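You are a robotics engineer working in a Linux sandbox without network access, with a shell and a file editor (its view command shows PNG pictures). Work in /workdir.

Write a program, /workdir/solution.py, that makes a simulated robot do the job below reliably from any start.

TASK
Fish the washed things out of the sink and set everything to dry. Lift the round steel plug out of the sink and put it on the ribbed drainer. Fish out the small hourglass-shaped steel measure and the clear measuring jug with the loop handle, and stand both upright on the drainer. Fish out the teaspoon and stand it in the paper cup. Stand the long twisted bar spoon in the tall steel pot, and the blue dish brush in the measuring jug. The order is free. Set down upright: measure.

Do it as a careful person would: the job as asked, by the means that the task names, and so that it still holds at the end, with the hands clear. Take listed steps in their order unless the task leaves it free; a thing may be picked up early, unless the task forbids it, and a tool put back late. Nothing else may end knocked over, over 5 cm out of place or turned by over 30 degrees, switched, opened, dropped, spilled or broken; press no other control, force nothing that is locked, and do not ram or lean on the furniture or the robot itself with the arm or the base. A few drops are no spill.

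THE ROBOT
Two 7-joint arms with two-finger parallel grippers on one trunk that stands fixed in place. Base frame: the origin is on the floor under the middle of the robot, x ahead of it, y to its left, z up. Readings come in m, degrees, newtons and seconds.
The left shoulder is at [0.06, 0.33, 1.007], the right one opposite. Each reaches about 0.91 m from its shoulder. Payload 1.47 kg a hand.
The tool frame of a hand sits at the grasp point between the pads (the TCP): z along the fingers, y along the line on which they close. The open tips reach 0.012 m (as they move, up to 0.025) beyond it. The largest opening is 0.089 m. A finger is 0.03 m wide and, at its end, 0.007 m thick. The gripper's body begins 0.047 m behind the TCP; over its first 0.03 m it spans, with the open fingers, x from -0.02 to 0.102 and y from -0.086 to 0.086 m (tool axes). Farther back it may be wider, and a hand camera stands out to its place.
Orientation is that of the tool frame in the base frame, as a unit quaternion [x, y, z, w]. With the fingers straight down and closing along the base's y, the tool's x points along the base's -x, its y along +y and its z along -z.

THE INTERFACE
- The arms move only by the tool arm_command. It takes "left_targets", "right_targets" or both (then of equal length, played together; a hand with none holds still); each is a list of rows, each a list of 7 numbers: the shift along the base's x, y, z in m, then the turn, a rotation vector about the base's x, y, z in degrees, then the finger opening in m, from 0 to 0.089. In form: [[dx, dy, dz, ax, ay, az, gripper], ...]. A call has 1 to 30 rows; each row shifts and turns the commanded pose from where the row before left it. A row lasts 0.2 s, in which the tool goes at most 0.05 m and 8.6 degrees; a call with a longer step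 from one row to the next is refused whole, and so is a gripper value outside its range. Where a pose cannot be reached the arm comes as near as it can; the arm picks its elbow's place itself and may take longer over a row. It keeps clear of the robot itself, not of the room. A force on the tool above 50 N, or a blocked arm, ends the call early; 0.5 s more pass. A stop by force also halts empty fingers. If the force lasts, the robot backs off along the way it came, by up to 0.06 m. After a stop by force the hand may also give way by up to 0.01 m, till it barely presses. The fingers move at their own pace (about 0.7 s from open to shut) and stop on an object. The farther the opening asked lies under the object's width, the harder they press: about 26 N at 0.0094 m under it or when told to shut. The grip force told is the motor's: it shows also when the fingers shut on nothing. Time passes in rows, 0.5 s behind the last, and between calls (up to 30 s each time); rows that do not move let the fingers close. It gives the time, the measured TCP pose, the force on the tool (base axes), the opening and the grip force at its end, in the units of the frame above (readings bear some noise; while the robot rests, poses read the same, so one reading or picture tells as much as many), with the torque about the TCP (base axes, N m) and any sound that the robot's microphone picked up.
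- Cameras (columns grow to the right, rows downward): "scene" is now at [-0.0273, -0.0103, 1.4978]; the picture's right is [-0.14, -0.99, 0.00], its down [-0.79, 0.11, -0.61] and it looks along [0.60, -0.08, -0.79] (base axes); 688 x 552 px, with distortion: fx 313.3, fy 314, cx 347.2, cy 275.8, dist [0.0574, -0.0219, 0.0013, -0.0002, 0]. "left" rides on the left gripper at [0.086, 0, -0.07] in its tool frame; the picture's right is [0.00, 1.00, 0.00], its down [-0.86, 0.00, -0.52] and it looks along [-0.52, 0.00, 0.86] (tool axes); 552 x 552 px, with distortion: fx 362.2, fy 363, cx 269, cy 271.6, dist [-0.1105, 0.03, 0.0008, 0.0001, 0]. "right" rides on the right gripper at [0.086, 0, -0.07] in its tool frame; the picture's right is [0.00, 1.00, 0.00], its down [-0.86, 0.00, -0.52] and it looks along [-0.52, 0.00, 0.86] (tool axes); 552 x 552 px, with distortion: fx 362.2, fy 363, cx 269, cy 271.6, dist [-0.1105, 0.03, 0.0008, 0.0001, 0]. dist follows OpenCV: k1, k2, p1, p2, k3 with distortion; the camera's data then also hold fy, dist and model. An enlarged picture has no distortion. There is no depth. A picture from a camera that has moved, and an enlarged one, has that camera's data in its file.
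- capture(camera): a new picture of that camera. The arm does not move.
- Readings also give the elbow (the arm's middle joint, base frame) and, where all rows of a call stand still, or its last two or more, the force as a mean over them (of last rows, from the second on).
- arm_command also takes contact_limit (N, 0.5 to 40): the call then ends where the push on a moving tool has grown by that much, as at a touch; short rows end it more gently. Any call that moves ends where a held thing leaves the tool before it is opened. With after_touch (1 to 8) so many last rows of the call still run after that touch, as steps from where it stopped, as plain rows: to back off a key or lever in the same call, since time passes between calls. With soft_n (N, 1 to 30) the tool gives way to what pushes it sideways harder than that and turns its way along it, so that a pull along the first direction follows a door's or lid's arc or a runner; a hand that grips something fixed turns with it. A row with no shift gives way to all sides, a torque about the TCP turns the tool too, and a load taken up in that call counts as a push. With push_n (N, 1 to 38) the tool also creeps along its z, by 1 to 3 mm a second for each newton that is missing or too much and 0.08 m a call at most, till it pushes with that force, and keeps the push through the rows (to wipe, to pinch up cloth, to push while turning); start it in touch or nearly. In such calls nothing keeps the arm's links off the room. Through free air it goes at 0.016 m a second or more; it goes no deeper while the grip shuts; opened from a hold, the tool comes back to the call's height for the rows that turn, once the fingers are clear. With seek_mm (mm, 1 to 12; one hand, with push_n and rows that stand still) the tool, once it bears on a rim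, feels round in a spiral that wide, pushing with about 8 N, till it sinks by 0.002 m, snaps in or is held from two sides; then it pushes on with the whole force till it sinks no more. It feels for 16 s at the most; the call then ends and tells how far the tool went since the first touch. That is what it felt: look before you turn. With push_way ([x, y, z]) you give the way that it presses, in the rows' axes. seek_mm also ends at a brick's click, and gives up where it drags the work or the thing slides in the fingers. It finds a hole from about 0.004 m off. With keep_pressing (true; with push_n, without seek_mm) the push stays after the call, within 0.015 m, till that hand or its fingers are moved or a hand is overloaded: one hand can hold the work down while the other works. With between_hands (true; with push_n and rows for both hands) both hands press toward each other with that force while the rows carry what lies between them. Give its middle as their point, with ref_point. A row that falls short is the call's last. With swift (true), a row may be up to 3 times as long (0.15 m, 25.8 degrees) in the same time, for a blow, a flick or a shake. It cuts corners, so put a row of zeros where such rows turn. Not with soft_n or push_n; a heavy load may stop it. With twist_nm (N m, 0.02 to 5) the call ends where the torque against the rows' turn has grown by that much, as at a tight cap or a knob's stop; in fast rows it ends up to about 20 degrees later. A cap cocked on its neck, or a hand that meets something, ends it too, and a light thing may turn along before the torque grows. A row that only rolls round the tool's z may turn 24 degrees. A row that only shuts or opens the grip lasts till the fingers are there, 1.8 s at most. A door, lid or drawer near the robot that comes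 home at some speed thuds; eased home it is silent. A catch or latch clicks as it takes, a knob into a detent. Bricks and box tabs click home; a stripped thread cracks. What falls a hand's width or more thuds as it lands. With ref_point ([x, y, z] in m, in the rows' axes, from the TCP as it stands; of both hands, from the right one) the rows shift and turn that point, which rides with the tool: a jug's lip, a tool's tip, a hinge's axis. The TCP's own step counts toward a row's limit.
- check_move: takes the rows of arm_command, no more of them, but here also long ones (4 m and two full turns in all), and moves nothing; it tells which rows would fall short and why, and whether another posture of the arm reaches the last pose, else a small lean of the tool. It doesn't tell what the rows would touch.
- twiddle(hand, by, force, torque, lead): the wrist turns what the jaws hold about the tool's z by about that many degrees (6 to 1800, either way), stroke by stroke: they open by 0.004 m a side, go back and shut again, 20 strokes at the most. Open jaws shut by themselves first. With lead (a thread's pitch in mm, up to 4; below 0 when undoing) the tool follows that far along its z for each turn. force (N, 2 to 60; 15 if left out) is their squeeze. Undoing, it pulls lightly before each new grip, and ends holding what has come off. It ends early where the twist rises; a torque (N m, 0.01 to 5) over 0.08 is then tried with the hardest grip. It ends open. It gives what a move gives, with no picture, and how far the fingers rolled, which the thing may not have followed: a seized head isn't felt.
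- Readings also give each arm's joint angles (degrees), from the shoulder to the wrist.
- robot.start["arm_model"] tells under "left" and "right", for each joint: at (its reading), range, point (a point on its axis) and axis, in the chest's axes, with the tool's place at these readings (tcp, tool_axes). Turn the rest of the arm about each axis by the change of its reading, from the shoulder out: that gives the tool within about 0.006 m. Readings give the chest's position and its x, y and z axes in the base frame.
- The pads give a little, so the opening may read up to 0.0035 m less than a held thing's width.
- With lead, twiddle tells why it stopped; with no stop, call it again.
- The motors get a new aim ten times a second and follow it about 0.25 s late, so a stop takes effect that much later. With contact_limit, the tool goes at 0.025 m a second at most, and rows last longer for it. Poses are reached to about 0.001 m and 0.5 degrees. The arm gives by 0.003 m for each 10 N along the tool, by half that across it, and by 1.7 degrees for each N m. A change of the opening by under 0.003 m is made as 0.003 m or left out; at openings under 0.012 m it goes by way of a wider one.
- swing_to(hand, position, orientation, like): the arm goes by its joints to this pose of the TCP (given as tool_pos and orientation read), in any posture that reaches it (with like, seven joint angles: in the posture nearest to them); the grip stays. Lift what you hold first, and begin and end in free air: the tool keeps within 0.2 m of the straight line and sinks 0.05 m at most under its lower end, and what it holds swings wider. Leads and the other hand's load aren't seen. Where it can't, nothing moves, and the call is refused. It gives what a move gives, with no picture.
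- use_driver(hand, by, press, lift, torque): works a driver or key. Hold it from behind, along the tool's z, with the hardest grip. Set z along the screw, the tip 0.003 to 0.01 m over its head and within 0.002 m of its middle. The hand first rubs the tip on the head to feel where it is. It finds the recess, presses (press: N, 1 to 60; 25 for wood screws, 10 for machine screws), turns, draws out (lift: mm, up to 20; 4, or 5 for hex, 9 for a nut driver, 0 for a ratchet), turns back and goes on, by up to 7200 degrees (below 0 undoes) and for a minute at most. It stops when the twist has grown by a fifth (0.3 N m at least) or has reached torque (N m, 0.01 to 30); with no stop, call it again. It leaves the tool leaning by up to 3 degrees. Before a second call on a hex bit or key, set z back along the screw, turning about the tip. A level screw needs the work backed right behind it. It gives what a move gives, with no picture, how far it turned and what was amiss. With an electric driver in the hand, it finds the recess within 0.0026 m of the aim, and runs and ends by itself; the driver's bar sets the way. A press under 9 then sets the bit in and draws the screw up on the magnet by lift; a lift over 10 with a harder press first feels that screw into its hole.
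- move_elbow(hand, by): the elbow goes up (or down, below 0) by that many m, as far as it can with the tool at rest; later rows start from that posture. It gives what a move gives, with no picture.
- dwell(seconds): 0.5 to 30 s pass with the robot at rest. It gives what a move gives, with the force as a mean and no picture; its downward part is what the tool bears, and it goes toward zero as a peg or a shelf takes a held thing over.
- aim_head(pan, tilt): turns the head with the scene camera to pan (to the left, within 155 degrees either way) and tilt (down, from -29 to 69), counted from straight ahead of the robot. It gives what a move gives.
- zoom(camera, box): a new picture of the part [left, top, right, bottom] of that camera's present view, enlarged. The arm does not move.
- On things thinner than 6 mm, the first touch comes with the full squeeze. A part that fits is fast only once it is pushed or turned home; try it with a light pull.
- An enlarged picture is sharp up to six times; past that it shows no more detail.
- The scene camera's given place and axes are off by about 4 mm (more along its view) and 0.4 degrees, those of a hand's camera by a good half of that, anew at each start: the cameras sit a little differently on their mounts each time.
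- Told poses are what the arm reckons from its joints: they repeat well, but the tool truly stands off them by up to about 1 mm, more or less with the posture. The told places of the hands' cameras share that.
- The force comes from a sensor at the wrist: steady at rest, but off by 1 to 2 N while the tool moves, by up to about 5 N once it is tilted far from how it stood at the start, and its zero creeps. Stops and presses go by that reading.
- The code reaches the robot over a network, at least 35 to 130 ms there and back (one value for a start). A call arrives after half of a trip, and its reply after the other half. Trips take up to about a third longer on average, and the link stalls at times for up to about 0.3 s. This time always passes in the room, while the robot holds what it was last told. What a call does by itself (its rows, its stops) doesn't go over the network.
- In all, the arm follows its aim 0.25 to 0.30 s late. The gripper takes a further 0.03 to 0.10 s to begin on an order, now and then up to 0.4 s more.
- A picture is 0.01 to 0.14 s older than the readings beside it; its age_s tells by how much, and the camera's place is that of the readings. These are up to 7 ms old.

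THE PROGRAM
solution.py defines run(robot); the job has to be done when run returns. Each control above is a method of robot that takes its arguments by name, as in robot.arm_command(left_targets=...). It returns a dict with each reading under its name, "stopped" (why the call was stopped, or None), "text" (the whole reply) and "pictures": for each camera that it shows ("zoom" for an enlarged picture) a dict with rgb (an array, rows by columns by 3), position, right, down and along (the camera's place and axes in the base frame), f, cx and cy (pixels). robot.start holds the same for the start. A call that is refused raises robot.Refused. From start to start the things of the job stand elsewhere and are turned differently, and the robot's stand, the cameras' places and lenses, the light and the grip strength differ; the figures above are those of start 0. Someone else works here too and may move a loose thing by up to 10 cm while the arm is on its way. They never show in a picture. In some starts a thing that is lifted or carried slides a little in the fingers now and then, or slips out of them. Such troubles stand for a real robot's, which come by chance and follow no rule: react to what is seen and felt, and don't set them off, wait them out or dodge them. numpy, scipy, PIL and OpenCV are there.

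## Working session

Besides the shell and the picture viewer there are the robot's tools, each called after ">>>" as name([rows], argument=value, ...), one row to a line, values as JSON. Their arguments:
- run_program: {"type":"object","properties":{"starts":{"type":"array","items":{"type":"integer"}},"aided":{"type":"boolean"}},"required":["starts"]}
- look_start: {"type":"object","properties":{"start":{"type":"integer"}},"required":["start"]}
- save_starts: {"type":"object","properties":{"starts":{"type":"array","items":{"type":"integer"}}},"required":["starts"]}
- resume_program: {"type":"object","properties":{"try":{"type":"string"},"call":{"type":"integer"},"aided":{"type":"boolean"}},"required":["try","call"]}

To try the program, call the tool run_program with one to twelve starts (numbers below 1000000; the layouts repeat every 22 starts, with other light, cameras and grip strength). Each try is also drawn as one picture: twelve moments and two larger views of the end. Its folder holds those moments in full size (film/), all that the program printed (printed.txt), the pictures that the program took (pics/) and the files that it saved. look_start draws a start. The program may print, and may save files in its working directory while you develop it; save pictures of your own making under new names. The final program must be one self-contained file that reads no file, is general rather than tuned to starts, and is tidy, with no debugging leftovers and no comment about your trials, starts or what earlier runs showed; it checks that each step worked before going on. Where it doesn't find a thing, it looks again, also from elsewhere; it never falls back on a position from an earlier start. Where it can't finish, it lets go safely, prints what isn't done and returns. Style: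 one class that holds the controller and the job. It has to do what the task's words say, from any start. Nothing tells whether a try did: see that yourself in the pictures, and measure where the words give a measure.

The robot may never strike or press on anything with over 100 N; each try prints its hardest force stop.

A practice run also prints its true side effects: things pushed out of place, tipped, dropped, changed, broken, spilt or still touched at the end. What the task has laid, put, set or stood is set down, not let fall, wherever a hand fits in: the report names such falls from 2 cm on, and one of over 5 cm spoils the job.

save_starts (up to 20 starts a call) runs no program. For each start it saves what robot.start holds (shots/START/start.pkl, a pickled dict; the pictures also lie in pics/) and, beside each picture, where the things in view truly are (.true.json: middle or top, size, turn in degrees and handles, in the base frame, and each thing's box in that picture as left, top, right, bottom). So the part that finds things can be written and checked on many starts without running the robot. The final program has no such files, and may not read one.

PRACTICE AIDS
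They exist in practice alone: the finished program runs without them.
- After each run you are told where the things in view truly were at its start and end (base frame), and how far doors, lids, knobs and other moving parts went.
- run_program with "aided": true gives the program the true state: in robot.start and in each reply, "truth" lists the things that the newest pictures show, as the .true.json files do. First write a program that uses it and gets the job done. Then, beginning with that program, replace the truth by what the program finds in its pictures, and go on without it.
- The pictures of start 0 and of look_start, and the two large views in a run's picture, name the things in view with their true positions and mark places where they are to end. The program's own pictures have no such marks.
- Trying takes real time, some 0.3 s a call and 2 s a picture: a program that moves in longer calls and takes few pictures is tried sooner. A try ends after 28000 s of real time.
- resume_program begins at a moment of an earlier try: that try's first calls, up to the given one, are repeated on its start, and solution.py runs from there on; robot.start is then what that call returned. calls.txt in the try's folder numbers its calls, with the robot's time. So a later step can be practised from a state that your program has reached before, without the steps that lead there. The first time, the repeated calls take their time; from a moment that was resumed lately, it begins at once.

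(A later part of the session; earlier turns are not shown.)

```bash
cd /workdir && cat src/f_look.py src/g_see.py
```

```text
    # ----------------------------------------------------------------- looking

    def blocked(self, eye, points, balls):
        """Whether the balls hide each of the points from an eye."""
        places, radii = balls
        rays = points - eye
        along = np.clip((rays @ (places - eye).T) / (rays * rays).sum(1)[:, None], 0, 1)
        return (norm(eye + along[..., None] * rays[:, None] - places) < radii).any(1)

    def vantage(self, target, distance, way, hands=HANDS):
        """Takes a free hand to where its camera sees the target from about that distance and way."""
        lean, bearing, roll, share = grid((0, 14, 28), range(0, 360, 60), range(0, 360, 45), (1, 0.8))
        keep = (lean > 0) | (bearing == 0)
        lean, bearing, roll, share = lean[keep], bearing[keep], roll[keep], share[keep]
        base = Rotation.align_vectors([-unit(np.array(way, float))], [Z])[0].as_matrix()
        sight = base @ about(Z, bearing) @ about(Y, lean) @ about(Z, roll - bearing)
        eyes = target - (distance * share)[:, None] * sight[:, :, 2]
        axes = sight @ about(X, np.array(-7.0)) @ CAMERA_AXES.T
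        goals = frame(axes, eyes - axes @ CAMERA_PLACE)
        rays = eyes[:, None] + (target - eyes)[:, None] * np.linspace(0, 0.85, 12)[:, None]
        price = (lean / 20) ** 2 + 4 * (1 - share) + 150 * np.maximum(0.03 - self.room_distance(rays)[:, :9].min(1), 0)
        for name, pose in self.things.items():
            if norm((pose[:3, 3] - target)[:2]) > 0.03:
                price += 3 * (cone_distance((rays - pose[:3, 3]) @ pose[:3, :3], SHAPES[name]).min(1) < 0.02)
        options = []
        for hand in hands:
            q, index = self.postures(hand, goals)
            if self.load[hand] or not len(q):
                continue
            other = self.other(hand)
            room = self.clearance(hand, q, OPEN, alone=not self.load[other])
            cost = price[index] + self.strain(q) + 0.25 * norm(q - self.joints(hand)) + 40 * np.maximum(0.06 - room, 0)
            if self.load[other]:
                places, radii = self.robot_balls(other, self.joints(other))
                count = len(ARM_BALLS) + len(BODY_BALLS)
                cost += 5 * self.blocked(target, eyes[index], (places[0, :count], radii[:count] + 0.01))
            options += [(cost[i], hand, q[i]) for i in np.argsort(cost + 100 * (room < 0.03))[:3] if room[i] >= 0.03]
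        for _, hand, q in sorted(options, key=lambda option: option[0]):
            try:
                if not self.load[self.other(hand)]:
                    self.park(self.other(hand))
                if self.opening[hand] < OPEN:
                    self.set_fingers(hand, OPEN)
                self.swing(hand, q)
                return hand
            except RuntimeError as setback:
                print('looking from elsewhere:', setback)
        return None

    def snap(self, camera, level, points=None):
        """A view of a level from a camera, enlarged round the points if there are any."""
        lens = self.robot.start['pictures'][camera]
        size = np.array(lens['rgb'].shape[1::-1])
        middle = half = size / 2
        if points is not None:
            local = carry(np.linalg.inv(self.head), points)
            spots = local[:, :2] / np.maximum(local[:, 2:], 0.01)
            spots = spots * lens['f'] * (1 + lens['dist'][0] * norm(spots)[:, None] ** 2) + (lens['cx'], lens['cy'])
            half = half * np.clip((np.ptp(spots, axis=0) / size).max(), 1 / 6, 1)
            middle = np.clip((spots.min(0) + spots.max(0)) / 2, half, size - half)
        box = [int(edge) for edge in (*(middle - half), *(middle + half))]
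        return self.as_view(self.call('zoom', camera=camera, box=box)['pictures']['zoom'], camera, level)

    def as_view(self, picture, camera, level):
        """A picture with its camera's pose, and with a mask of where the level can be seen in it."""
        told = frame(np.transpose([picture['right'], picture['down'], picture['along']]), picture['position'])
        view = SimpleNamespace(rgb=picture['rgb'], f=picture['f'], centre=np.array([picture['cx'], picture['cy']]),
                               camera=camera, level=level, told=told, pose=told @ self.mounts[camera], fields={},
                               seen=np.ones(picture['rgb'].shape[:2], np.float32))
        if level == FLOOR:
            rim = hoop((*BASIN_MIDDLE, DECK), 0.05, 40, BASIN_HALF - 0.043)
            view.seen = covered(view, carry(self.sink, rim[:, :3]), 1)
        for name in set(OPAQUE) & set(self.things) - self.unsure:
            view.seen *= past_wall(view, name, self.things[name], -0.0035)
        for hand in HANDS:
            (places,), radii = self.robot_balls(hand, self.joints(hand), self.width(hand))
            local = carry(np.linalg.inv(view.pose), places)
            for spot, radius, depth, distance in zip(project(view, places), radii, local[:, 2], norm(local)):
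                if depth > 0.03 and distance > radius + 0.02:
                    size = view.f * (radius + 0.003) * np.sqrt(distance / depth) / depth
                    cv2.circle(view.seen, [round(value) for value in spot], int(size), 0, -1)
        return view

    def middle(self, level):
        """The pose of the middle of the basin's floor or of the drainer."""
        return self.sink @ frame(place=(*(BASIN_MIDDLE if level == FLOOR else (0, 0)), level))

    def find_sink(self):
        """Looks round with the head for the sink unit."""
        for hand in HANDS:
            self.park(hand)
        for pan, tilt in ((-5, 50), (-5, 42), (20, 50), (-30, 50)):
            self.call('aim_head', pan=pan, tilt=tilt)
            view = self.snap('scene', DRAINER)
            poses = scan([view], 'sink', frame(about(Z, np.arange(-6, 7, 1.5))), frame(place=(0.6, -0.05, 0)), (0.55, 0.95), 0.006)
            poses, scores = fit([view], 'sink', poses, level_freedom('sink', frame()), self.random, count=8)
            if scores.max() > 0.45:
                self.head, self.sink = view.told, poses[scores.argmax()]
                return
        raise RuntimeError('the sink is not to be seen')

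    def calibrate(self, views):
        """Fits the pose of the sink unit and how the cameras sit on their mounts to views of both levels."""
        edges = MODELS['sink'][0]
        doubts = np.outer((1.7, 1, 1), (0.002, 0.002, 0.002, 0.003, 0.003, 0.003))

        def unpack(rows):
            mounts = nudge(rows[:, 3:].reshape(-1, 3, 6) * doubts).swapaxes(0, 1)
            return self.sink @ nudge(0.004 * rows[:, :3] @ np.eye(6)[[0, 1, 5]]), dict(zip(CAMERAS, mounts))

        def score(trials):
            sinks, mounts = unpack(trials[0])
            total = -0.5 * norm(trials[:, :, 3:]) ** 2
            for view in views:
                poses = view.pose @ np.linalg.inv(view.told @ mounts[view.camera]) @ sinks
                total += support(view, edges[(edges[:, 2] < 0.8) == (view.level == FLOOR)], poses, play)[0].sum(1)
            return total

        best = np.zeros((1, 21))
        for play, spread in ((0.005, 0.8), (0.0025, 0.4), (0.001, 0.25)):
            best = climb(score, best, spread, 14, self.random)
        (self.sink,), mounts = unpack(best)
        self.mounts = {camera: mount for camera, (mount,) in mounts.items()}
        for view in views:
            view.pose = view.told @ self.mounts[view.camera]

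    def survey(self, level, ways):
        """Views of a level from the head, and from a hand along each way."""
        middle = self.middle(level)
        for hand in HANDS:
            self.park(hand)
        views = [self.snap('scene', level, carry(middle, np.transpose(grid((-0.25, 0.25), (-0.25, 0.25), (0, 0.2)))))]
        for x, y in ways:
            hand = self.vantage(middle[:3, 3], 0.5, (x + (0.1 if level == FLOOR else -0.2), y, 1))
            if hand:
                views.append(self.snap(hand, level))
        return views

    def past_ribs(self, name, views):
        """The views with the drainer's ribs masked, unless the thing is so thin that it could lie on one."""
        if name in SPOONS or views[0].level == FLOOR:
            return views
        ribs = [carry(self.sink, np.transpose(grid((x - 0.007, x + 0.007), (-0.22, 0.22), (0.893,)))) for x in RIBS]
        return [masked(view, 1 - np.max([covered(view, rib, 0) for rib in ribs], 0)) for view in views]

    def missed(self, name, poses):
        """How often the fingers have reached in vain for a thing at about each of the poses."""
        return sum(displacement(name, poses, pose) < 0.02 for pose in self.misses[name])

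    def sightings(self, name, views):
        """Poses where views of one level may show a thing, with scores that allow for how likely each is."""
        level, views, found = views[0].level, self.past_ribs(name, views), []
        rests = RESTS[name] + (PROPPED.get(name, []) if len(views) > 3 else [])
        for rest in rests if self.tries else rests[:1]:
            freedom, shows, fallen = level_freedom(name, rest), looks(name, rest), rest[2, 2] < 1
            headings = frame(about(Z, np.arange(0, 360, np.degrees(0.0045 / SPAN[name]) if freedom[5] else 360)))
            poses = scan(views, shows, headings @ rest, self.middle(level), (0.3, 0.3), 0.003)
            poses, scores = fit(views, shows, poses, np.ones(6) if fallen and name in HOLDER else freedom, self.random)
            if name == 'jug':
                poses = (poses[cheapest(-scores, 3), None] @ headings).reshape(-1, 4, 4)
                poses, scores = fit(views, shows, poses, freedom, self.random)
            scores -= 0.12 * fallen + 0.1 * self.missed(name, poses)
            sunk = (self.room_distance(carry(poses, BALLS[name][:, :3]) + 0.012 * Z) < -0.003).any(1)
            afloat = np.array([self.ground(pose[:3, 3]) != level for pose in poses])
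            found += zip(scores[~sunk & ~afloat], poses[~sunk & ~afloat])
        if level == DRAINER and self.tries[name] and name in HOLDER and self.settled(HOLDER[name]):
            found.append(self.standing(name, views))
        return found

    def standing(self, name, views):
        """The best score and pose for a long thing that stands in its holder."""
        holder, places = HOLDER[name], self.leaning_places(name)[0]
        if holder in OPAQUE:
            views = [masked(view, past_wall(view, holder, self.things[holder], 0.005)) for view in views]
        if self.settled(name):
            places = np.concatenate([places, np.tile(self.things[name], (len(places) // 3, 1, 1))])
        trials = self.random.normal(0, (0.003, 0.006, 0.006, 0.3, 0.06, 0.06), (16000, 6))
        poses = self.random.choice(places, len(trials)) @ nudge(trials)
        poses = np.r_[places, poses[self.stands_in(name, poses)]]
        poses, scores = fit(views, name + ' handle', poses, np.ones(6), self.random, count=12)
        scores *= self.stands_in(name, poses)
        return scores.max(), poses[scores.argmax()]

    def locate(self, levels, least):
        """Finds what it can of the things that are not sure, the plainest first, holders before what stands in them."""
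        for long in (False, True):
            found = [(score, name, pose) for name in SHAPES if name in self.unsure and (name in HOLDER) == long
                     for views in levels for score, pose in self.sightings(name, views) if score > least]
            for _, name, pose in sorted(found, key=lambda sighting: -sighting[0]):
                others = set(self.things) - self.unsure - {HOLDER.get(name), CONTENT.get(name), self.held()}
                if name in self.unsure and not any(overlap(name, pose, other, self.things[other]) for other in others):
                    if name in self.things and displacement(name, pose, self.things[name]) < 0.006:
                        self.trusted.add(name)
                    self.things[name] = pose
                    self.unsure.remove(name)

    def search(self):
        """Looks from more and more places till the things that are not sure are found, and forgets the rest."""
        levels = {FLOOR: [], DRAINER: []}
        for ways, least in zip(SURVEY_WAYS, FOUND):
            for level, views in levels.items():
                views += self.survey(level, ways)
            if not self.things:
                self.calibrate(levels[FLOOR] + levels[DRAINER])
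            for name in self.things:
                self.confirm(name, levels[self.ground(self.things[name][:3, 3])], False)
            self.locate(levels.values(), least)
            if not self.unsure:
                return
        print('not to be found:', ', '.join(sorted(self.unsure)))
        self.things = {name: pose for name, pose in self.things.items() if name not in self.unsure}
        self.unsure.clear()

    def glance(self, hand, place):
        """Views of what lies round a place, from a hand as it stands and from the head."""
        level = self.ground(place)
        points = np.transpose(grid((-0.16, 0.16), (-0.16, 0.16), (0, 0.2))) + (*place[:2], level)
        return [self.snap(hand, level), self.snap('scene', level, points)]

    def side_view(self, hand, target):
        """A view from the other hand of what a loaded hand hides, in a list that is empty if there is none to be had."""
        other, side = self.other(hand), unit(self.tool(hand)[:3, 1] * (1, 1, 0))
        side *= np.sign(side @ (self.arms[other]['point'][0] - target))
        views = [self.snap(other, self.ground(target))] if self.vantage(target, 0.4, side + 0.8 * Z, [other]) else []
        self.park(other)
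        return views

    def in_place(self, name, views, needed, leeway):
        """Whether a thing is still in place. One that is needed has to show there, another must not show elsewhere."""
        believed, clear = self.things[name], self.past_ribs(name, views)
        if name in HOLDER and self.settled(name):
            if needed:
                score, self.things[name] = self.standing(name, views)
            return not needed or score > FOUND[0]
        if not needed and (name in self.trusted or likeness(clear, looks(name, believed), believed, 0.003) > 0.5):
            return True
        pose, score = follow(clear, name, believed, 0.008 * level_freedom(name, believed), self.random)
        shift = displacement(name, pose, believed)
        if shift < leeway and score > SHOWN + 10 * max(shift - 0.008, 0):
            self.things[name] = pose if needed else believed
            return True
        if needed and name not in self.trusted and in_sight(views, name, believed):
            return False
        return not any(other > max(0.75, 1.4 * score * (shift < leeway)) and place[2, :3] @ believed[2, :3] > 0.9
                       and 0.008 < norm((place - believed)[:3, 3]) < 0.13 for other, place in self.sightings(name, views))

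    def confirm(self, name, views, needed, leeway=0.02):
        """Counts a thing that is out of place as not sure, and with it what stands in it."""
        if name != self.held() and name not in self.unsure and not self.in_place(name, views, needed, leeway):
            self.unsure.update([name], filter(self.settled, [CONTENT.get(name)]))

    def check(self, views, needed, around=None, leeway=0.02):
        """Makes sure that the needed things, and those around a place, are still in place."""
        doubted = set(self.unsure)
        for name, pose in self.things.items():
            if name in needed or around is not None and norm(pose[:3, 3] - (*around[:2], views[0].level)) < 0.25:
                self.confirm(name, views, name in needed, leeway if name in needed else 0.02)
        if self.unsure - doubted:
            raise RuntimeError('not where expected: ' + ', '.join(sorted(self.unsure - doubted)))
```

```bash
cd /workdir && cat src/h_plan.py
```

```text
    # ---------------------------------------------------------------- planning

    def ground(self, place):
        """Height of the surface under a place."""
        local = (place - self.sink[:3, 3]) @ self.sink[:3, :3]
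        return FLOOR if outside_box(local[:2] - BASIN_MIDDLE, BASIN_HALF, 0.05) < 0.01 else DRAINER

    def stands_in(self, name, poses):
        """Whether a long thing at each of the poses stands in its holder."""
        body = SHAPES[HOLDER[name]][0]
        places = carry(np.linalg.inv(self.things[HOLDER[name]]) @ poses, BALLS[name][:, :3])
        within = (cone_distance(places, [body]) < 0.004) | (places[..., 2] > body[1][2] - 0.004)
        return within.all(-1) & (np.abs((places[..., 2] - BALLS[name][:, 3]).min(-1) - 0.006) < 0.013)

    def settled(self, name):
        """Whether a thing is where it is to end."""
        if name not in self.things or name == self.held():
            return False
        if name in HOLDER:
            return self.settled(HOLDER[name]) and self.stands_in(name, self.things[name])
        local = np.linalg.inv(self.sink) @ self.things[name]
        on_drainer = outside_box(local[:2, 3], DRAINER_HALF, 0.03) < -SHAPES[name][0][2]
        return name not in ORDER or on_drainer and name not in self.dropped and (name == 'plug' or local[2, 2] > 0.9)

    def jaws(self, name):
        """How wide a thing is where it is gripped as it last lay, and how wide the fingers open for it."""
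        return JAWS[looks(name, self.things[name])]

    @staticmethod
    def low_grips(axes, spots, level, width):
        """Tool poses that put the lowest corner of the shut fingers on a level, with the pads round the spots."""
        reach = finger_reach(width)
        corners = np.array([(x, y, reach - 0.002) for x in (-0.013, 0.013) for y in np.array([-1, 1]) * (width / 2 + 0.005)])
        side = -0.011 * np.clip(axes[:, 2, 0] / 0.06, -1, 1)
        places = spots - axes[:, :, 0] * side[:, None] - axes[:, :, 2] * (reach - 0.004)
        places[:, 2] = level + 0.002 - (corners @ axes[:, 2].T).min(0)
        return frame(axes, places)

    @staticmethod
    def pinches(sites, tilt, flip, depth):
        """Tool poses that close along the y of the sites, tilted about it and so far along the fingers."""
        axes = about(Y, tilt) @ DOWN @ about(Z, flip)
        return sites @ frame(axes, depth[:, None] * axes[:, :, 2])

    def handle_grips(self, name, pose, any_way):
        along = (-0.03, -0.012, 0.005) if any_way and name == 'teaspoon' else HANDLES[name]
        tilts = (-30, -15, -4, 15, 30) if any_way else (-18, -4, 15, 30, 42, 52)
        x, tilt, roll, flip = grid(along, tilts, (0, -10, 10, -20, 20), (0, 180))
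        most = {'teaspoon': 10 * (x > -0.02), 'bar spoon': 0, 'brush': 10 + 10 * any_way}[name]
        x, tilt, roll, flip = (values[np.abs(roll) <= most] for values in (x, tilt, roll, flip))
        spine = np.array([end for cone in SHAPES[name][:2] for end in cone[:2]])
        axes = heading(pose[:3, :3] @ (spine[1] - spine[0])) @ about(X, roll) @ about(Y, -tilt) @ DOWN @ about(Z, flip)
        spots = carry(pose, np.stack([x, 0 * x, np.interp(x, spine[:, 0], spine[:, 2])], 1))
        level = np.maximum(self.ground(pose[:3, 3]) + (0.002 if name == 'brush' else 0), spots[:, 2] - 0.013)
        # The teaspoon's handle lies so low at its end that only fingers pointing towards the bowl get a firm hold.
        leaning = np.abs(tilt) / 45 if any_way else ((tilt - 30) / (16 if name == 'teaspoon' else 60)) ** 2
        price = (roll / 8) ** 2 + leaning
        return self.low_grips(axes, spots, level, JAWS[name][0]), price + 20 * np.abs(x - along[0])

    def jug_grips(self, pose):
        """Grips on the jug's rim and, where it lies on its side, on its handle."""
        round_rim, tilt, flip, depth = grid([a * s for a in (45, 65, 90, 110, 130) for s in (-1, 1)],
                                            (0, -20, 20, -35, 35, -48, 48), (0, 180), (0.016, 0.004))
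        sites = frame(about(Z, round_rim)) @ frame(Rotation.from_euler('xz', (-3.6, -90), True).as_matrix(), (0.056, 0, 0.145))
        grips = pose @ self.pinches(sites, tilt, flip, depth)
        price = (tilt / 35) ** 2 + 0.3 * ((np.abs(round_rim) - 80) / 45) ** 2 + 80 * (0.016 - depth) + 2 * (np.abs(tilt) > 35)
        if pose[2, 2] > 0.5:
            return grips, price
        tilt, flip, height = grid((55, 65, 80, 95, 110), (0, 180), (0.06, 0.075))
        sites = pose @ frame(about(Z, np.array(90.0)), np.outer(height, Z) + 0.0945 * X)
        axes = self.pinches(sites, tilt * np.sign(pose[2, 1]), flip, 0 * tilt)[:, :3, :3]
        level = np.maximum(self.ground(pose[:3, 3]) + 0.005, sites[:, 2, 3] - 0.014)
        return np.r_[grips, self.low_grips(axes, sites[:, :3, 3], level, 0.009)], np.r_[price, tilt / 100]

    def grips(self, name, any_way=False):
        """Tool poses that grip a thing, and what speaks against each."""
        pose, kind = self.things[name], looks(name, self.things[name])
        if name in HOLDER:
            return self.handle_grips(name, pose, any_way)
        if name == 'jug':
            return self.jug_grips(pose)
        if kind == name:
            bearing, tilt, flip, depth = grid(range(0, 180, 30), (0, -15, 15, -30, 30, -42, 42), (0, 180),
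                                              (0,) if name == 'plug' else (0.006, -0.002, -0.01))
            grips = self.pinches(frame(about(Z, bearing), pose[:3, 3] + 0.088 * Z), tilt, flip, depth)
            if name == 'plug':
                return self.low_grips(grips[:, :3, :3], pose[:3, 3], pose[2, 3] + 0.012, 0.018), (tilt / 25) ** 2
            return grips, (tilt / 35) ** 2 + 80 * (0.006 - depth)
        tilt, roll, flip = grid((0, -15, 15, -30, 30, -42, 42), (0, -10, 10, -20, 20), (0, 180))
        middle = pose[:3, 3] + (0.036 if name == 'measure' else 0.004) * pose[:3, 2]
        grips = self.pinches(frame(heading(pose[:3, 2]) @ about(X, roll), middle), tilt, flip, 0 * tilt)
        reach = finger_reach(JAWS[kind][0])
        grips = shifted(grips, (0.009 - reach) * grips[:, :3, 2])
        tips = carry(grips, finger_balls(JAWS[kind][1])[:4, :3])[..., 2].min(1) - 0.005
        sunk = np.maximum(self.ground(middle) + 0.002 - tips, 0)
        return shifted(grips, sunk[:, None] * Z), np.where(sunk > 0.005, np.inf, 150 * sunk + (tilt / 50) ** 2 + (roll / 15) ** 2)

    @staticmethod
    def tightness(room):
        return 1.5 * (np.maximum(0.03 - room, 0) / 0.02) ** 2 + np.where(room < 0.001, np.inf, 1000 * np.maximum(0.005 - room, 0))

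    def picks(self, name, hand, grips, price, opening):
        """Ways for a hand to come to the grips, best first: cost, posture before the approach, and which grip."""
        q, index = self.postures(hand, grips)
        if not len(q):
            return []
        room = self.clearance(hand, q, opening, near=name, alone=True)
        cost = price[index] + self.strain(q)
        best = cheapest(cost + self.tightness(room), 80)
        if not len(best):
            return []
        q, index, room, cost = q[best], index[best], room[best], cost[best]
        there = grips[index]
        before, on_way = self.along_line(hand, q, shifted(there, -0.09 * there[:, :3, 2]), opening=opening,
                                         near=name, alone=True)
        _, on_lift = self.along_line(hand, q, shifted(there, 0.05 * Z), opening=min(opening, self.jaws(name)[0]),
                                     near=name, alone=True)
        waiting = self.clearance(hand, before, opening, alone=True)
        cost += self.tightness(np.minimum.reduce([room, on_way, on_lift, waiting])) + 0.5 * self.strain(before)
        return [(cost[i], before[i], index[i]) for i in cheapest(cost)]

    def spacings(self, name, poses, level):
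        """How far a thing at each of the poses keeps from each other thing on its level, seen from above."""
        places = carry(poses, BALLS[name][:, :3])[..., :2]
        return {other: ball_gaps(places, BALLS[name][:, 3], carry(pose, BALLS[other][:, :3])[:, :2], BALLS[other][:, 3])
                for other, pose in self.things.items() if other != name and self.ground(pose[:3, 3]) == level}

    def edge_gaps(self, name, poses, level):
        """How far a thing at each of the poses keeps from the edge of a level."""
        middle, half = (BASIN_MIDDLE, BASIN_HALF) if level == FLOOR else (np.zeros(2), DRAINER_HALF)
        places = carry(np.linalg.inv(self.sink) @ poses, BALLS[name][:, :3])[..., :2]
        return (-outside_box(places - middle, half, 0.03) - BALLS[name][:, 3]).min(1)

    def crowding(self, name, poses, level):
        """What speaks against each of the poses for a thing on a level: edges, the drain and other things near it."""
        inside = self.edge_gaps(name, poses, level)
        off_drain = norm(carry(np.linalg.inv(self.sink) @ poses, BALLS[name][:, :3])[..., :2] - DRAIN).min(1)
        price = np.where(inside < 0.025, np.inf, 20 * np.maximum(0.06 - inside, 0))
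        price += np.interp(off_drain, (0.045, 0.06, 0.09), (8, 0.6, 0))
        for other, apart in self.spacings(name, poses, level).items():
            wanted = 0.2 if other in self.unsure else 0.09 if self.settled(CONTENT.get(other, other)) else 0.13
            price += np.where(apart < 0.025, np.inf, (np.maximum(wanted - apart, 0) / 0.06) ** 2)
        return price

    def attitude(self, name):
        """The way of resting on a level that is nearest to how a thing last lay."""
        return max(RESTS[name], key=lambda rest: rest[2, :3] @ self.things[name][2, :3])

    @contextmanager
    def out_of_the_way(self, name, attitude):
        """Plans as if a thing rested in an attitude on the drainer's level, but far off."""
        pose, self.things[name] = self.things[name], shifted(self.middle(DRAINER) @ attitude, 9 * X)
        try:
            yield self.things[name]
        finally:
            self.things[name] = pose

    def free_spots(self, name, attitude, level):
        """Poses for a thing on free parts of the drainer or the basin's floor, and what speaks against each."""
        x, y, bearing = grid(np.arange(-0.2, 0.21, 0.025), np.arange(-0.175, 0.18, 0.025), range(0, 360, 30))
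        poses = self.middle(level) @ frame(about(Z, bearing), np.stack([x, y, 0 * x], 1)) @ attitude
        price = self.crowding(name, poses, level)
        return poses[np.isfinite(price)], price[np.isfinite(price)]

    def leaning_places(self, name):
        """Poses for a long thing in its holder, foot to one side and shaft near the rim on the other."""
        holder = HOLDER[name]
        (_, _, bottom), _, narrow, _ = HOLLOWS[holder][0]
        (_, _, top), wide = SHAPES[holder][0][1], SHAPES[holder][0][3] - 0.003
        balls = BALLS[name]
        bearing, spin, play, short = grid(range(0, 360, 30), range(0, 360, 45), (0.007, 0.013, 0.019),
                                          (0, 0.008) if name == 'teaspoon' else (0,))
        lean = np.full(len(spin), 20.0)
        for _ in range(4):
            axes = about(Y, 90 + lean) @ about(X, spin)
            places = balls[:, :3] @ axes.transpose(0, 2, 1)
            rise = bottom + short - (places[..., 2] - balls[:, 3]).min(1)
            height = places[..., 2] + rise[:, None]
            foot, at_rim = height < 0.05, np.exp(-((height - top) / 0.02) ** 2)
            middle = (places[..., 1] * foot).sum(1) / foot.sum(1)
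            radius = narrow + (wide - narrow) * height / top - play[:, None] - balls[:, 3]
            chord = np.sqrt(np.maximum(radius ** 2 - (places[..., 1] - middle[:, None]) ** 2, 0))
            shift = np.where(foot, -chord - places[..., 0], -1).max(1)
            spare = ((chord - places[..., 0] - shift[:, None]) * at_rim).sum(1) / at_rim.sum(1)
            lean = lean + np.degrees(spare / top) * 0.8
        poses = frame(about(Z, bearing), self.things[holder][:3, 3]) @ frame(axes, np.stack([shift, -middle, rise], 1))
        return poses, 50 * (play - 0.007) + 50 * short

    def destinations(self, name):
        """Where a thing may end: poses, their price, the shift to over each, and what it may touch there."""
        if name not in HOLDER:
            poses, price = self.free_spots(name, self.attitude(name) if name == 'plug' else frame(), DRAINER)
            return poses, price, np.tile(0.06 * Z, (len(poses), 1)), True
        (poses, price), holder = self.leaning_places(name), HOLDER[name]
        foot = carry(poses, BALLS[name][np.argmax(BALLS[name][:, 0]), None, :3])[:, 0]
        rise = (self.things[holder][:3, 3] - foot) * (0.7, 0.7, 0) + (SHAPES[holder][0][1][2] + 0.03) * Z
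        return poses, price, rise, holder

    def onward_spots(self, name, attitude):
        """Free spots for a thing in an attitude on both levels, priced with the move that would take it on to its end."""
        poses, price = map(np.concatenate, zip(*(self.free_spots(name, attitude, level) for level in (DRAINER, FLOOR))))
        best = cheapest(price + 2 * self.random.random(len(price)), 500)
        poses, price, onward = poses[best], price[best], price[best] + 20
        with self.out_of_the_way(name, attitude) as pose:
            (grips, flaws), destinations = self.grips(name), self.destinations(name)
            for hand, i in product(HANDS, cheapest(flaws + 0.3 * self.random.random(len(flaws)), 10)):
                grip = np.linalg.inv(pose) @ grips[i]
                for putting, *_ in self.puts(name, hand, grip, destinations)[:1]:
                    for cost, _, spot in self.picks(name, hand, poses @ grip, price, self.jaws(name)[1]):
                        onward[spot] = min(onward[spot], cost + flaws[i] + putting)
        return poses, onward

    def stopovers(self, name):
        """Like destinations, for laying a thing down where a better grip can take it on."""
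        tipped = name in ('jug', 'measure') and self.things[name][2, 2] < 0.5
        attitudes = [self.attitude(name)] + ([frame()] if tipped else [])
        poses, price = map(np.concatenate, zip(*(self.onward_spots(name, attitude) for attitude in attitudes)))
        return poses, price, np.tile(0.06 * Z, (len(poses), 1)), True

    def puts(self, name, hand, grip, places):
        """Ways to put a gripped thing on one of the places, best first.

        Each gives its cost, the posture over the place, and the thing's pose there and at the place.
        """
        (poses, price, rise, near), load, width = places, (name, np.linalg.inv(grip)), self.jaws(name)[0]
        tools = poses @ grip
        stretch = np.maximum(np.abs(norm(self.wrists(hand, tools)) - 0.48) - 0.14, 0)
        likely = cheapest(price + (stretch / 0.05) ** 2 + 0.5 * self.random.random(len(price)), 300)
        q, index = self.postures(hand, tools[likely])
        if not len(q):
            return []
        index = likely[index]
        room = self.clearance(hand, q, width + 0.012, load, near, alone=True)
        cost = price[index] + self.strain(q)
        best = cheapest(cost + self.tightness(room), 40)
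        if not len(best):
            return []
        q, index, room, cost = q[best], index[best], room[best], cost[best]
        there = tools[index]
        above, on_way = self.along_line(hand, q, shifted(there, rise[index]), opening=width, load=load, near=near, alone=True)
        _, leaving = self.along_line(hand, q, self.way_out(name, there), opening=width + 0.016, near=name, alone=True)
        waiting = self.clearance(hand, above, width, load, alone=True)
        cost += self.tightness(np.minimum.reduce([room, on_way, leaving, waiting + 0.005])) + 0.5 * self.strain(above)
        if near in self.things:
            (arms, radii), points = self.robot_balls(hand, above), carry(self.things[near], BALLS[near][:, :3])
            cost += [2 * self.blocked(HEAD_BALLS[0, :3], points, (arm, radii)).mean() ** 2 for arm in arms]
        return [(cost[i], above[i], shifted(poses[index[i]], rise[index[i]]), poses[index[i]]) for i in cheapest(cost)]

    @staticmethod
    def way_out(name, tools):
        return shifted(tools, -0.07 * tools[..., :3, 2] + (0.015 if name in HOLDER else 0) * Z)

    def plan(self, name, aim):
        """The cheapest way to move a thing to its end or to a stopover."""
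        places = self.destinations(name) if aim == 'end' else self.stopovers(name)
        grips, price = self.grips(name, aim != 'end')
        price = price + 3 * (aim != 'end') + self.missed(name, self.things[name]) * self.random.uniform(6, 7, len(price))
        best = Move(np.inf, name, aim)
        for hand in HANDS:
            tried = []
            for cost, before, index in self.picks(name, hand, grips, price, self.jaws(name)[1]):
                grip = np.linalg.inv(self.things[name]) @ grips[index]
                if cost >= best.cost or len(tried) == 10:
                    break
                if all(norm(gap(grip, other)[1]) > 0.15 for other in tried):
                    tried.append(grip)
                    for putting, *_ in self.puts(name, hand, grip, places)[:1]:
                        if cost + putting < best.cost:
                            best = Move(cost + putting, name, aim, hand, before, grip)
        return best

    def drags(self, name, shifts):
        """For each shift, the cheapest move that drags a lying thing by it."""
        pose, (point, height) = self.things[name], DRAGS[name]
        level, spot = self.ground(pose[:3, 3]), carry(pose, np.array([point]))[0]
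        bearing, tilt = grid(range(0, 360, 15), (-42, -30, -15, 15, 30, 42))
        touches = self.low_grips(about(Z, bearing) @ about(Y, tilt) @ DOWN, spot, spot[2] + height, 0)
        price = 8 + np.minimum(0.5 * self.crowding(name, shifted(pose, shifts), level), 6)
        for share in (0.2, 0.4, 0.6, 0.8, 1):
            poses = shifted(pose, share * shifts)
            price[self.edge_gaps(name, poses, level) < min(0.02, *self.edge_gaps(name, pose[None], level) - 0.002)] = np.inf
            for other, apart in self.spacings(name, poses, level).items():
                price[apart < min(0.015, self.spacings(name, pose, level)[other] - 0.002)] = np.inf
        moves, how = [Move(np.inf, name, 'drag')] * len(shifts), {'opening': 0, 'near': name, 'alone': True}
        for hand in HANDS:
            for cost, before, index in self.picks(name, hand, touches, (tilt / 45) ** 2, 0)[:4]:
                q, _ = self.along_line(hand, before[None], touches[index, None], **how)
                _, room = self.along_line(hand, np.tile(q, (len(shifts), 1)), shifted(touches[index], shifts), **how)
                for i, total in enumerate(cost + price + self.tightness(room)):
                    if total < moves[i].cost:
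                        moves[i] = Move(total, name, 'drag', hand, before, np.linalg.inv(pose) @ touches[index], shifts[i])
        return moves

    def plan_drag(self, name):
        """The cheapest way to draw a lying thing to where it can be gripped, or else just into the open."""
        bearing, length = grid(range(0, 360, 15), (0.05, 0.08, 0.11))
        shifts = about(Z, bearing)[:, :, 0] * length[:, None]
        moves, (grips, flaws) = self.drags(name, shifts), self.grips(name, True)
        costs = np.array([move.cost for move in moves]) + 20 * (0.11 - length)
        index, grip = grid(cheapest(costs, 30), cheapest(flaws + 2 * self.random.random(len(flaws)), 100))
        onward = costs + 15
        with self.out_of_the_way(name, self.attitude(name)):
            for hand in HANDS:
                for cost, _, i in self.picks(name, hand, shifted(grips[grip], shifts[index]), costs[index] + flaws[grip],
                                             self.jaws(name)[1]):
                    onward[index[i]] = min(onward[index[i]], cost)
        return moves[onward.argmin()]._replace(cost=onward.min())

    def next_move(self, names):
        """The first easy move among the things, or else the cheapest of all."""
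        moves = []
        for aim, worth_it, easy in (('end', 0, 5), ('stopover', 7, 9), ('drag', 12, 0)):
            for name in names:
                hard = all(move.cost > worth_it for move in moves if move.name == name)
                lying = name in HOLDER or name in DRAGS and self.things[name][2, 2] < 0.5
                if aim == 'end' or hard and self.laid_aside[name] < 4 and (aim != 'drag' or lying):
                    moves.append(self.plan_drag(name) if aim == 'drag' else self.plan(name, aim))
                    if moves[-1].cost < easy:
                        return moves[-1]
        return min(moves, key=lambda move: move.cost)
```

```bash
cd /workdir && cat src/j_job.py; ls src; cat dev.py | head -120
```

```text
    # ---------------------------------------------------------------- handling

    def feel_down(self, hand, goal, beyond):
        """Goes to just over a pose, then down till it touches, at most so far beyond; tells if it touched."""
        if self.glide(hand, shifted(goal, 0.006 * Z), step=0.005, touch=5):
            return True
        return self.glide(hand, shifted(goal, -beyond * Z), step=0.001, touch=3)

    def reach(self, move, opening):
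        """Brings the fingers down to a thing, making sure on the way that it is still there."""
        name, hand = move.name, move.hand
        self.park(self.other(hand))
        self.set_fingers(hand, opening)
        self.swing(hand, move.before)
        self.way_back[hand], place = self.tool(hand), self.things[name][:3, 3]
        self.check(self.glance(hand, place), [name], place, 0.006)
        goal = self.things[name] @ move.grip
        self.glide(hand, shifted(goal, -0.035 * goal[:3, 2]), step=0.015)
        self.check(self.glance(hand, place), [name], leeway=0.006)
        goal = self.things[name] @ move.grip
        self.unsure.add(name)
        self.misses[name].append(self.things[name])
        feel = name in SPOONS or move.aim == 'drag'
        touched = self.feel_down(hand, goal, 0.004) if feel else self.glide(hand, goal, step=0.005, touch=5)
        if touched and self.short_of(hand, goal) > (0.015 if move.aim == 'drag' else 0.009):
            raise RuntimeError(f'the fingers met something before the {name}')
        return goal

    def holds(self, hand, name):
        return self.width(hand) > 0.0015 and abs(self.width(hand) - self.jaws(name)[0]) < 0.012

    def take(self, move):
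        name, hand = move.name, move.hand
        goal = self.reach(move, self.jaws(name)[1])
        if name in SPOONS and (self.tool(hand) - goal)[2, 3] > 0.0018:  # One finger stands on something beside it.
            self.set_fingers(hand, self.jaws(name)[0] + 0.008)
            self.glide(hand, shifted(goal, -0.002 * Z), step=0.001, touch=3)
        self.set_fingers(hand, 0)
        if not self.holds(hand, name):
            self.set_fingers(hand, self.jaws(name)[1])
            raise RuntimeError(f'the grip missed the {name}')
        self.unsure.remove(name)
        self.misses[name].clear()
        self.load[hand], self.move = (name, np.linalg.inv(self.tool(hand)) @ self.things[name]), move
        self.stalls = 0
        self.way_back[hand] = shifted(self.tool(hand), 0.05 * Z)
        self.glide(hand, self.way_back[hand], step=0.01)
        self.way_back[hand] = None

    def drag(self, move):
        """Draws a thing out into the open with a finger tip pressed on it."""
        self.reach(move, 0)
        rows = [[0] * 7] * 2 + [[*map(float, move.shift / 15), 0, 0, 0, 0]] * 15
        self.way_back[move.hand] = shifted(self.tool(move.hand), move.shift + 0.04 * Z)
        self.call('arm_command', **{move.hand + '_targets': rows}, push_n=3, push_way=[0, 0, -1])
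        self.laid_aside[move.name] += 1
        self.misses[move.name].pop()
        self.back_off(move.hand)

    def inspect_load(self, hand, views):
        """Sees how the load sits in the fingers, with the other hand too if need be; gives how far it has slid."""
        (name, held), tool = self.load[hand], self.tool(hand)
        if not self.holds(hand, name):
            raise RuntimeError(f'the {name} is no longer in the fingers')
        if name == 'teaspoon' and self.width(hand) < 0.005:  # It has rolled onto its edge and shows too little.
            return 0
        pose, score = follow(self.past_ribs(name, views), name, tool @ held, IN_FINGERS, self.random, tool)
        if score < SHOWN or displacement(name, pose, tool @ held) > 0.012:
            views = views + self.side_view(hand, (tool @ held)[:3, 3])
            pose, score = follow(self.past_ribs(name, views), name, tool @ held, IN_FINGERS, self.random, tool)
        if score > SHOWN:
            self.load[hand] = name, np.linalg.inv(tool) @ pose
        return displacement(name, self.load[hand][1], held)

    def choose_put(self, hand):
        """The best way to put the load down, and whether that is where it is to end."""
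        name, grip = self.load[hand][0], np.linalg.inv(self.load[hand][1])
        final = self.move.aim == 'end' and not self.unsure and self.stalls < 3
        options = final and self.puts(name, hand, grip, self.destinations(name))
        if not options:
            final, options = False, self.puts(name, hand, grip, self.stopovers(name))
        if not options:
            raise RuntimeError(f'there is no place for the {name} with this grip')
        return options[0], final

    def put(self, hand):
        """Sets the load down where it is to go, or else where it can be taken up anew."""
        name = self.held()
        self.park(self.other(hand))
        for _ in range(3):
            (_, above, hover, pose), final = self.choose_put(hand)
            holder = [HOLDER[name]] if final and name in HOLDER else []
            self.swing(hand, above)
            views, before = self.glance(hand, pose[:3, 3]), dict(self.things)
            if holder and not in_sight(views, *holder, self.things[HOLDER[name]]):
                views += self.side_view(hand, self.things[HOLDER[name]][:3, 3] + 0.1 * Z)
            slid = self.inspect_load(hand, views)
            self.check(views, holder, pose[:3, 3])
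            if slid < 0.008:
                break
        rise = (hover - pose)[:3, 3]
        pose = shifted(pose, sum((self.things[other] - before[other])[:3, 3] for other in holder))
        goal = pose @ np.linalg.inv(self.load[hand][1])
        self.way_back[hand] = shifted(goal, rise)
        self.glide(hand, self.way_back[hand], step=0.01)
        if not self.glide(hand, shifted(goal, 0.2 * rise), step=0.01, touch=5):
            self.feel_down(hand, goal, 0.002 if holder == ['cup'] else 0.012)
        if self.short_of(hand, goal) > 0.03:
            self.unsure.update(holder)
            raise RuntimeError(f'the {name} met something on its way down')
        self.things[name], self.load[hand], self.looked_over = pose, None, False
        self.trusted.discard(name)
        self.dropped.discard(name)
        self.laid_aside[name] += not final
        self.way_back[hand] = self.way_out(name, self.tool(hand))
        self.set_fingers(hand, min(self.jaws(name)[0] + 0.018, OPEN))
        self.glide(hand, self.way_back[hand], step=0.01)
        self.way_back[hand] = self.tool(hand)
        self.check(self.glance(hand, pose[:3, 3]), holder + [name])
        self.way_back[hand] = None

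    def back_off(self, hand):
        """Takes a hand from among the things, the way it came and then upwards."""
        if self.way_back[hand] is None:
            return
        goal, self.way_back[hand] = self.way_back[hand], None
        self.glide(hand, goal, step=0.01, touch=12)
        if not self.load[hand]:
            goals = shifted(self.tool(hand), np.outer((0.16, 0.1, 0.05), Z))
            _, room = self.along_line(hand, np.tile(self.joints(hand), (3, 1)), goals)
            if room.max() > 0.01:
                self.glide(hand, goals[np.argmax(room > 0.01)])

    # ----------------------------------------------------------------- the job

    def unload(self, hand):
        """Notes that a hand's load has left it without having been set down."""
        name, held = self.load[hand]
        pose = self.tool(hand) @ held
        self.things[name], self.load[hand] = frame(place=(*pose[:2, 3], self.ground(pose[:3, 3]))), None
        self.unsure.add(name)
        self.dropped.add(name)
        self.trusted.discard(name)
        if self.way_back[hand] is None:
            self.way_back[hand] = self.tool(hand)

    def recover(self):
        """Notes a lost load and takes the hands clear."""
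        self.call('dwell', seconds=1)
        for hand in HANDS:
            if self.load[hand] and not self.holds(hand, self.load[hand][0]):
                self.unload(hand)
            self.back_off(hand)

    def step(self):
        """Does what is due next; tells whether there was anything to do."""
        due = [name for name in ORDER if name in self.things and not self.settled(name) and self.tries[name] < 10
               and (name not in HOLDER or self.settled(HOLDER[name]))]
        if self.held():
            self.stalls += 1
            (self.put if self.stalls < 6 else self.let_go)(self.move.hand)
        elif self.unsure:
            self.search()
        elif due:
            move = self.next_move(due)
            self.tries[move.name] += 1
            if not np.isfinite(move.cost):
                self.unsure.update(due)
                self.tries.update(due * 2)
                raise RuntimeError('no way to take up: ' + ', '.join(due))
            (self.drag if move.aim == 'drag' else self.take)(move)
        elif not self.looked_over:
            self.looked_over = True
            self.unsure = set(SHAPES) - set(self.things)
            self.check(self.survey(DRAINER, SURVEY_WAYS[0][:1]), list(filter(self.settled, ORDER)))
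        else:
            return False
        return True

    def let_go(self, hand):
        """Lowers a load till it touches, opens the fingers and parks the arm."""
        if self.load[hand]:
            tool = self.tool(hand)
            self.glide(hand, shifted(tool, (self.ground(tool[:3, 3]) - tool[2, 3]) * Z), touch=3)
            self.set_fingers(hand, min(self.width(hand) + 0.02, OPEN))
            self.way_back[hand] = tool
            self.unload(hand)
        self.back_off(hand)
        self.park(hand)

    def attempt(self, action, *arguments):
        """Gives what an action gives, or None after telling what went wrong."""
        try:
            return action(*arguments)
        except (RuntimeError, LookupError, ValueError) as setback:
            print('setback:', setback)
            return None

    def run(self):
        self.attempt(self.find_sink)
        for _ in range(80 * (self.sink is not None)):
            outcome = self.attempt(self.step)
            if outcome is None:
                self.attempt(self.recover)
            elif not outcome:
                break
        for hand in HANDS:
            self.attempt(self.let_go, hand)
        left = [name for name in ORDER if name in self.unsure or not self.settled(name)]
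        print('not done: ' + ', '.join(left) if left else 'everything is set to dry')


def run(robot):
    SinkJob(robot).run()
a_head.py
b_shapes.py
c_helpers.py
d_vision.py
e_motion.py
f_look.py
g_see.py
h_plan.py
j_job.py
import traceback,sys
CEN={'jug':[0.015,0,0.0725],'measure':[0,0,0.044],'plug':[0,0,0.0135],'teaspoon':[0,0,0.007],'bar spoon':[0,0,0.0035],'brush':[0,0,0.0195],'cup':[0,0,0.056],'pot':[0,0,0.065]}
_follow=follow
def follow(views,name,believed,spread,random,pivot=None):
    p,s=_follow(views,name,believed,spread,random,pivot)
    DEV.log(f'      follow {name} {"held" if pivot is not None else ""} n{len(views)} s {s:.2f} shift {displacement(name,p,believed)*1000:.1f} err {DEV.err(name,p)} was {DEV.err(name,believed)}'); return p,s
class Dev(SinkJob):
    def setup(self):
        global DEV; DEV=self
        self.T={}; self.last={}; self.when={}; self.n=0; self.index=[]; self.t0=time.time(); self.busy=None; self.phase=''; self.f=open('log.txt','w'); self.seq=[]
        pickle.dump(self.robot.start,open('start.pkl','wb')); self.note(self.robot.start)
    def log(self,*a): print(f"{self.state['time_s']:6.1f}",*a,file=self.f,flush=True)
    def say(self,*a): self.log(*a); print(f"{self.state['time_s']:.0f}s",*a)
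    def err(self,n,P):
        t=self.last.get(n)
        if not t: return '-'
        return f"{np.round((carry(P,np.array([CEN[n]]))[0]-t['centre'])*1000).astype(int)}{'' if self.when[n]>=self.n-2 else '(old)'} tilt {np.degrees(np.arccos(np.clip(P[2,2],-1,1))):.0f}/{t['tilt']:.0f}"
    def note(self,r):
        N=truth_poses(r.get('truth'),{}); self.T.update(N)
        for k,t in N.items():
            if k.startswith('raw '):
                n=k[4:]; o=self.last.get(n); self.last[n]=t; self.when[n]=self.n
                if o and n not in (self.busy,self.held()) and (norm(np.subtract(o['centre'],t['centre']))>0.006 or abs(o['tilt']-t['tilt'])>12):
                    self.say('!! MOVED',n,'in',self.phase,o['centre'],o['yaw'],o['tilt'],'->',t['centre'],t['yaw'],t['tilt'])
        return N
    def call(self,control,**a):
        r=super().call(control,**a)
        if control=='zoom':
            N=self.note(r); p=r['pictures']['zoom']; cv2.imwrite(f'd{self.n:03d}.png',p['rgb'][...,::-1])
            self.index.append(dict(n=self.n,tag=self.phase,cam=a['camera'],zoom=True,pic={k:v for k,v in p.items() if k!='rgb'},state={k:v for k,v in self.state.items() if k not in('pictures','text','truth','arm_model')},T=dict(self.T),seen=[k[4:] for k in N if k.startswith('raw ')],things=dict(self.things),load=dict(self.load),opening=dict(self.opening),unsure=set(self.unsure),sink=self.sink,head=self.head,mounts=dict(self.mounts)))
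            self.log(f'    pic {self.n} {a["camera"]}'); self.n+=1; pickle.dump(self.index,open('index.pkl','wb'))
        elif r.get('stopped') or r.get('sound'): self.log('    stop',control,r.get('stopped'),r.get('sound'),[r[h+'_ft_force'] for h in HANDS])
        return r
    def locate(self,views,least):
        u=set(self.unsure); super().locate(views,least)
        for n in u: self.log('   locate',n,'MISSING' if n in self.unsure else self.err(n,self.things[n]),'settled' if self.settled(n) else '', self.last.get(n) if n in self.unsure else '')
        if not self.unsure and not self.held(): self.busy=None
    def sightings(self,name,views):
        f=super().sightings(name,views); self.log('      sight',name,views[0].level,len(views),'%.2f'%max([s for s,_ in f]+[0])); return f
    def standing(self,name,views):
        s,p=super().standing(name,views); self.log(f'      standing {name} n{len(views)} s {s:.2f} err {self.err(name,p)}'); return s,p
    def search(self): self.phase='search'; self.log('== search',self.unsure); self.seq.append('S'); super().search()
    def next_move(self,names):
        t=time.time(); m=super().next_move(names); self.log('== plan',m.name,m.aim,m.hand,round(m.cost,1),'%.0fs'%(time.time()-t),'real',round(time.time()-self.t0)); self.seq.append(f'{m.name[:3]}:{m.aim[0]}{(m.hand or "-")[0]}'); return m
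    def reach(self,move,opening):
        self.phase='reach '+move.name; self.busy=None; g=super().reach(move,opening); self.busy=move.name
        self.log('   reached',np.round((self.tool(move.hand)-self.things[move.name]@move.grip)[:3,3]*1000,1),'tool tilt %.0f'%np.degrees(np.arccos(-self.tool(move.hand)[2,2]))); return g
    def holds(self,hand,name): self.log('   width',name,self.width(hand),self.state[hand+'_grasp_force']); return super().holds(hand,name)
    def put(self,hand): self.phase='put '+self.held(); self.log('== put',self.held()); super().put(hand); self.busy=None
    def short_of(self,hand,goal):
        d=super().short_of(hand,goal)
        if sys._getframe(1).f_code.co_name!='glide' or d>0.003: self.log('   short',np.round((self.tool(hand)-goal)[:3,3]*1000,1),'w',self.width(hand))
        return d
    def swing(self,hand,goal):
        t=self.state['time_s']; super().swing(hand,goal); self.log(f"    swing {hand} {self.state['time_s']-t:.1f}s to",self.tool(hand)[:3,3].round(3))
    def inspect_load(self,hand,views):
        s=super().inspect_load(hand,views)
        if s>0.008: self.say('!! slid',self.held(),round(s*1000),self.err(self.held(),self.tool(hand)@self.load[hand][1]))
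        return s
    def attempt(self,action,*a):
        try: return action(*a)
        except (LookupError,ValueError): self.say('!! BUG',traceback.format_exc()[-500:]); return None
        except RuntimeError as e:
            self.say('!! setback',self.phase,':',str(e)[:150]); self.log('   tools',[self.tool(h)[:3,3].round(3) for h in HANDS],[self.width(h) for h in HANDS],self.state.get('sound')); return None
def run(robot):
    np.set_printoptions(precision=3,suppress=True,linewidth=200)
    j=Dev(robot); j.setup()
    try: j.run()
    except Exception: j.say(traceback.format_exc()[-900:])
    j.say(' '.join(j.seq),'real',round(time.time()-j.t0))
```

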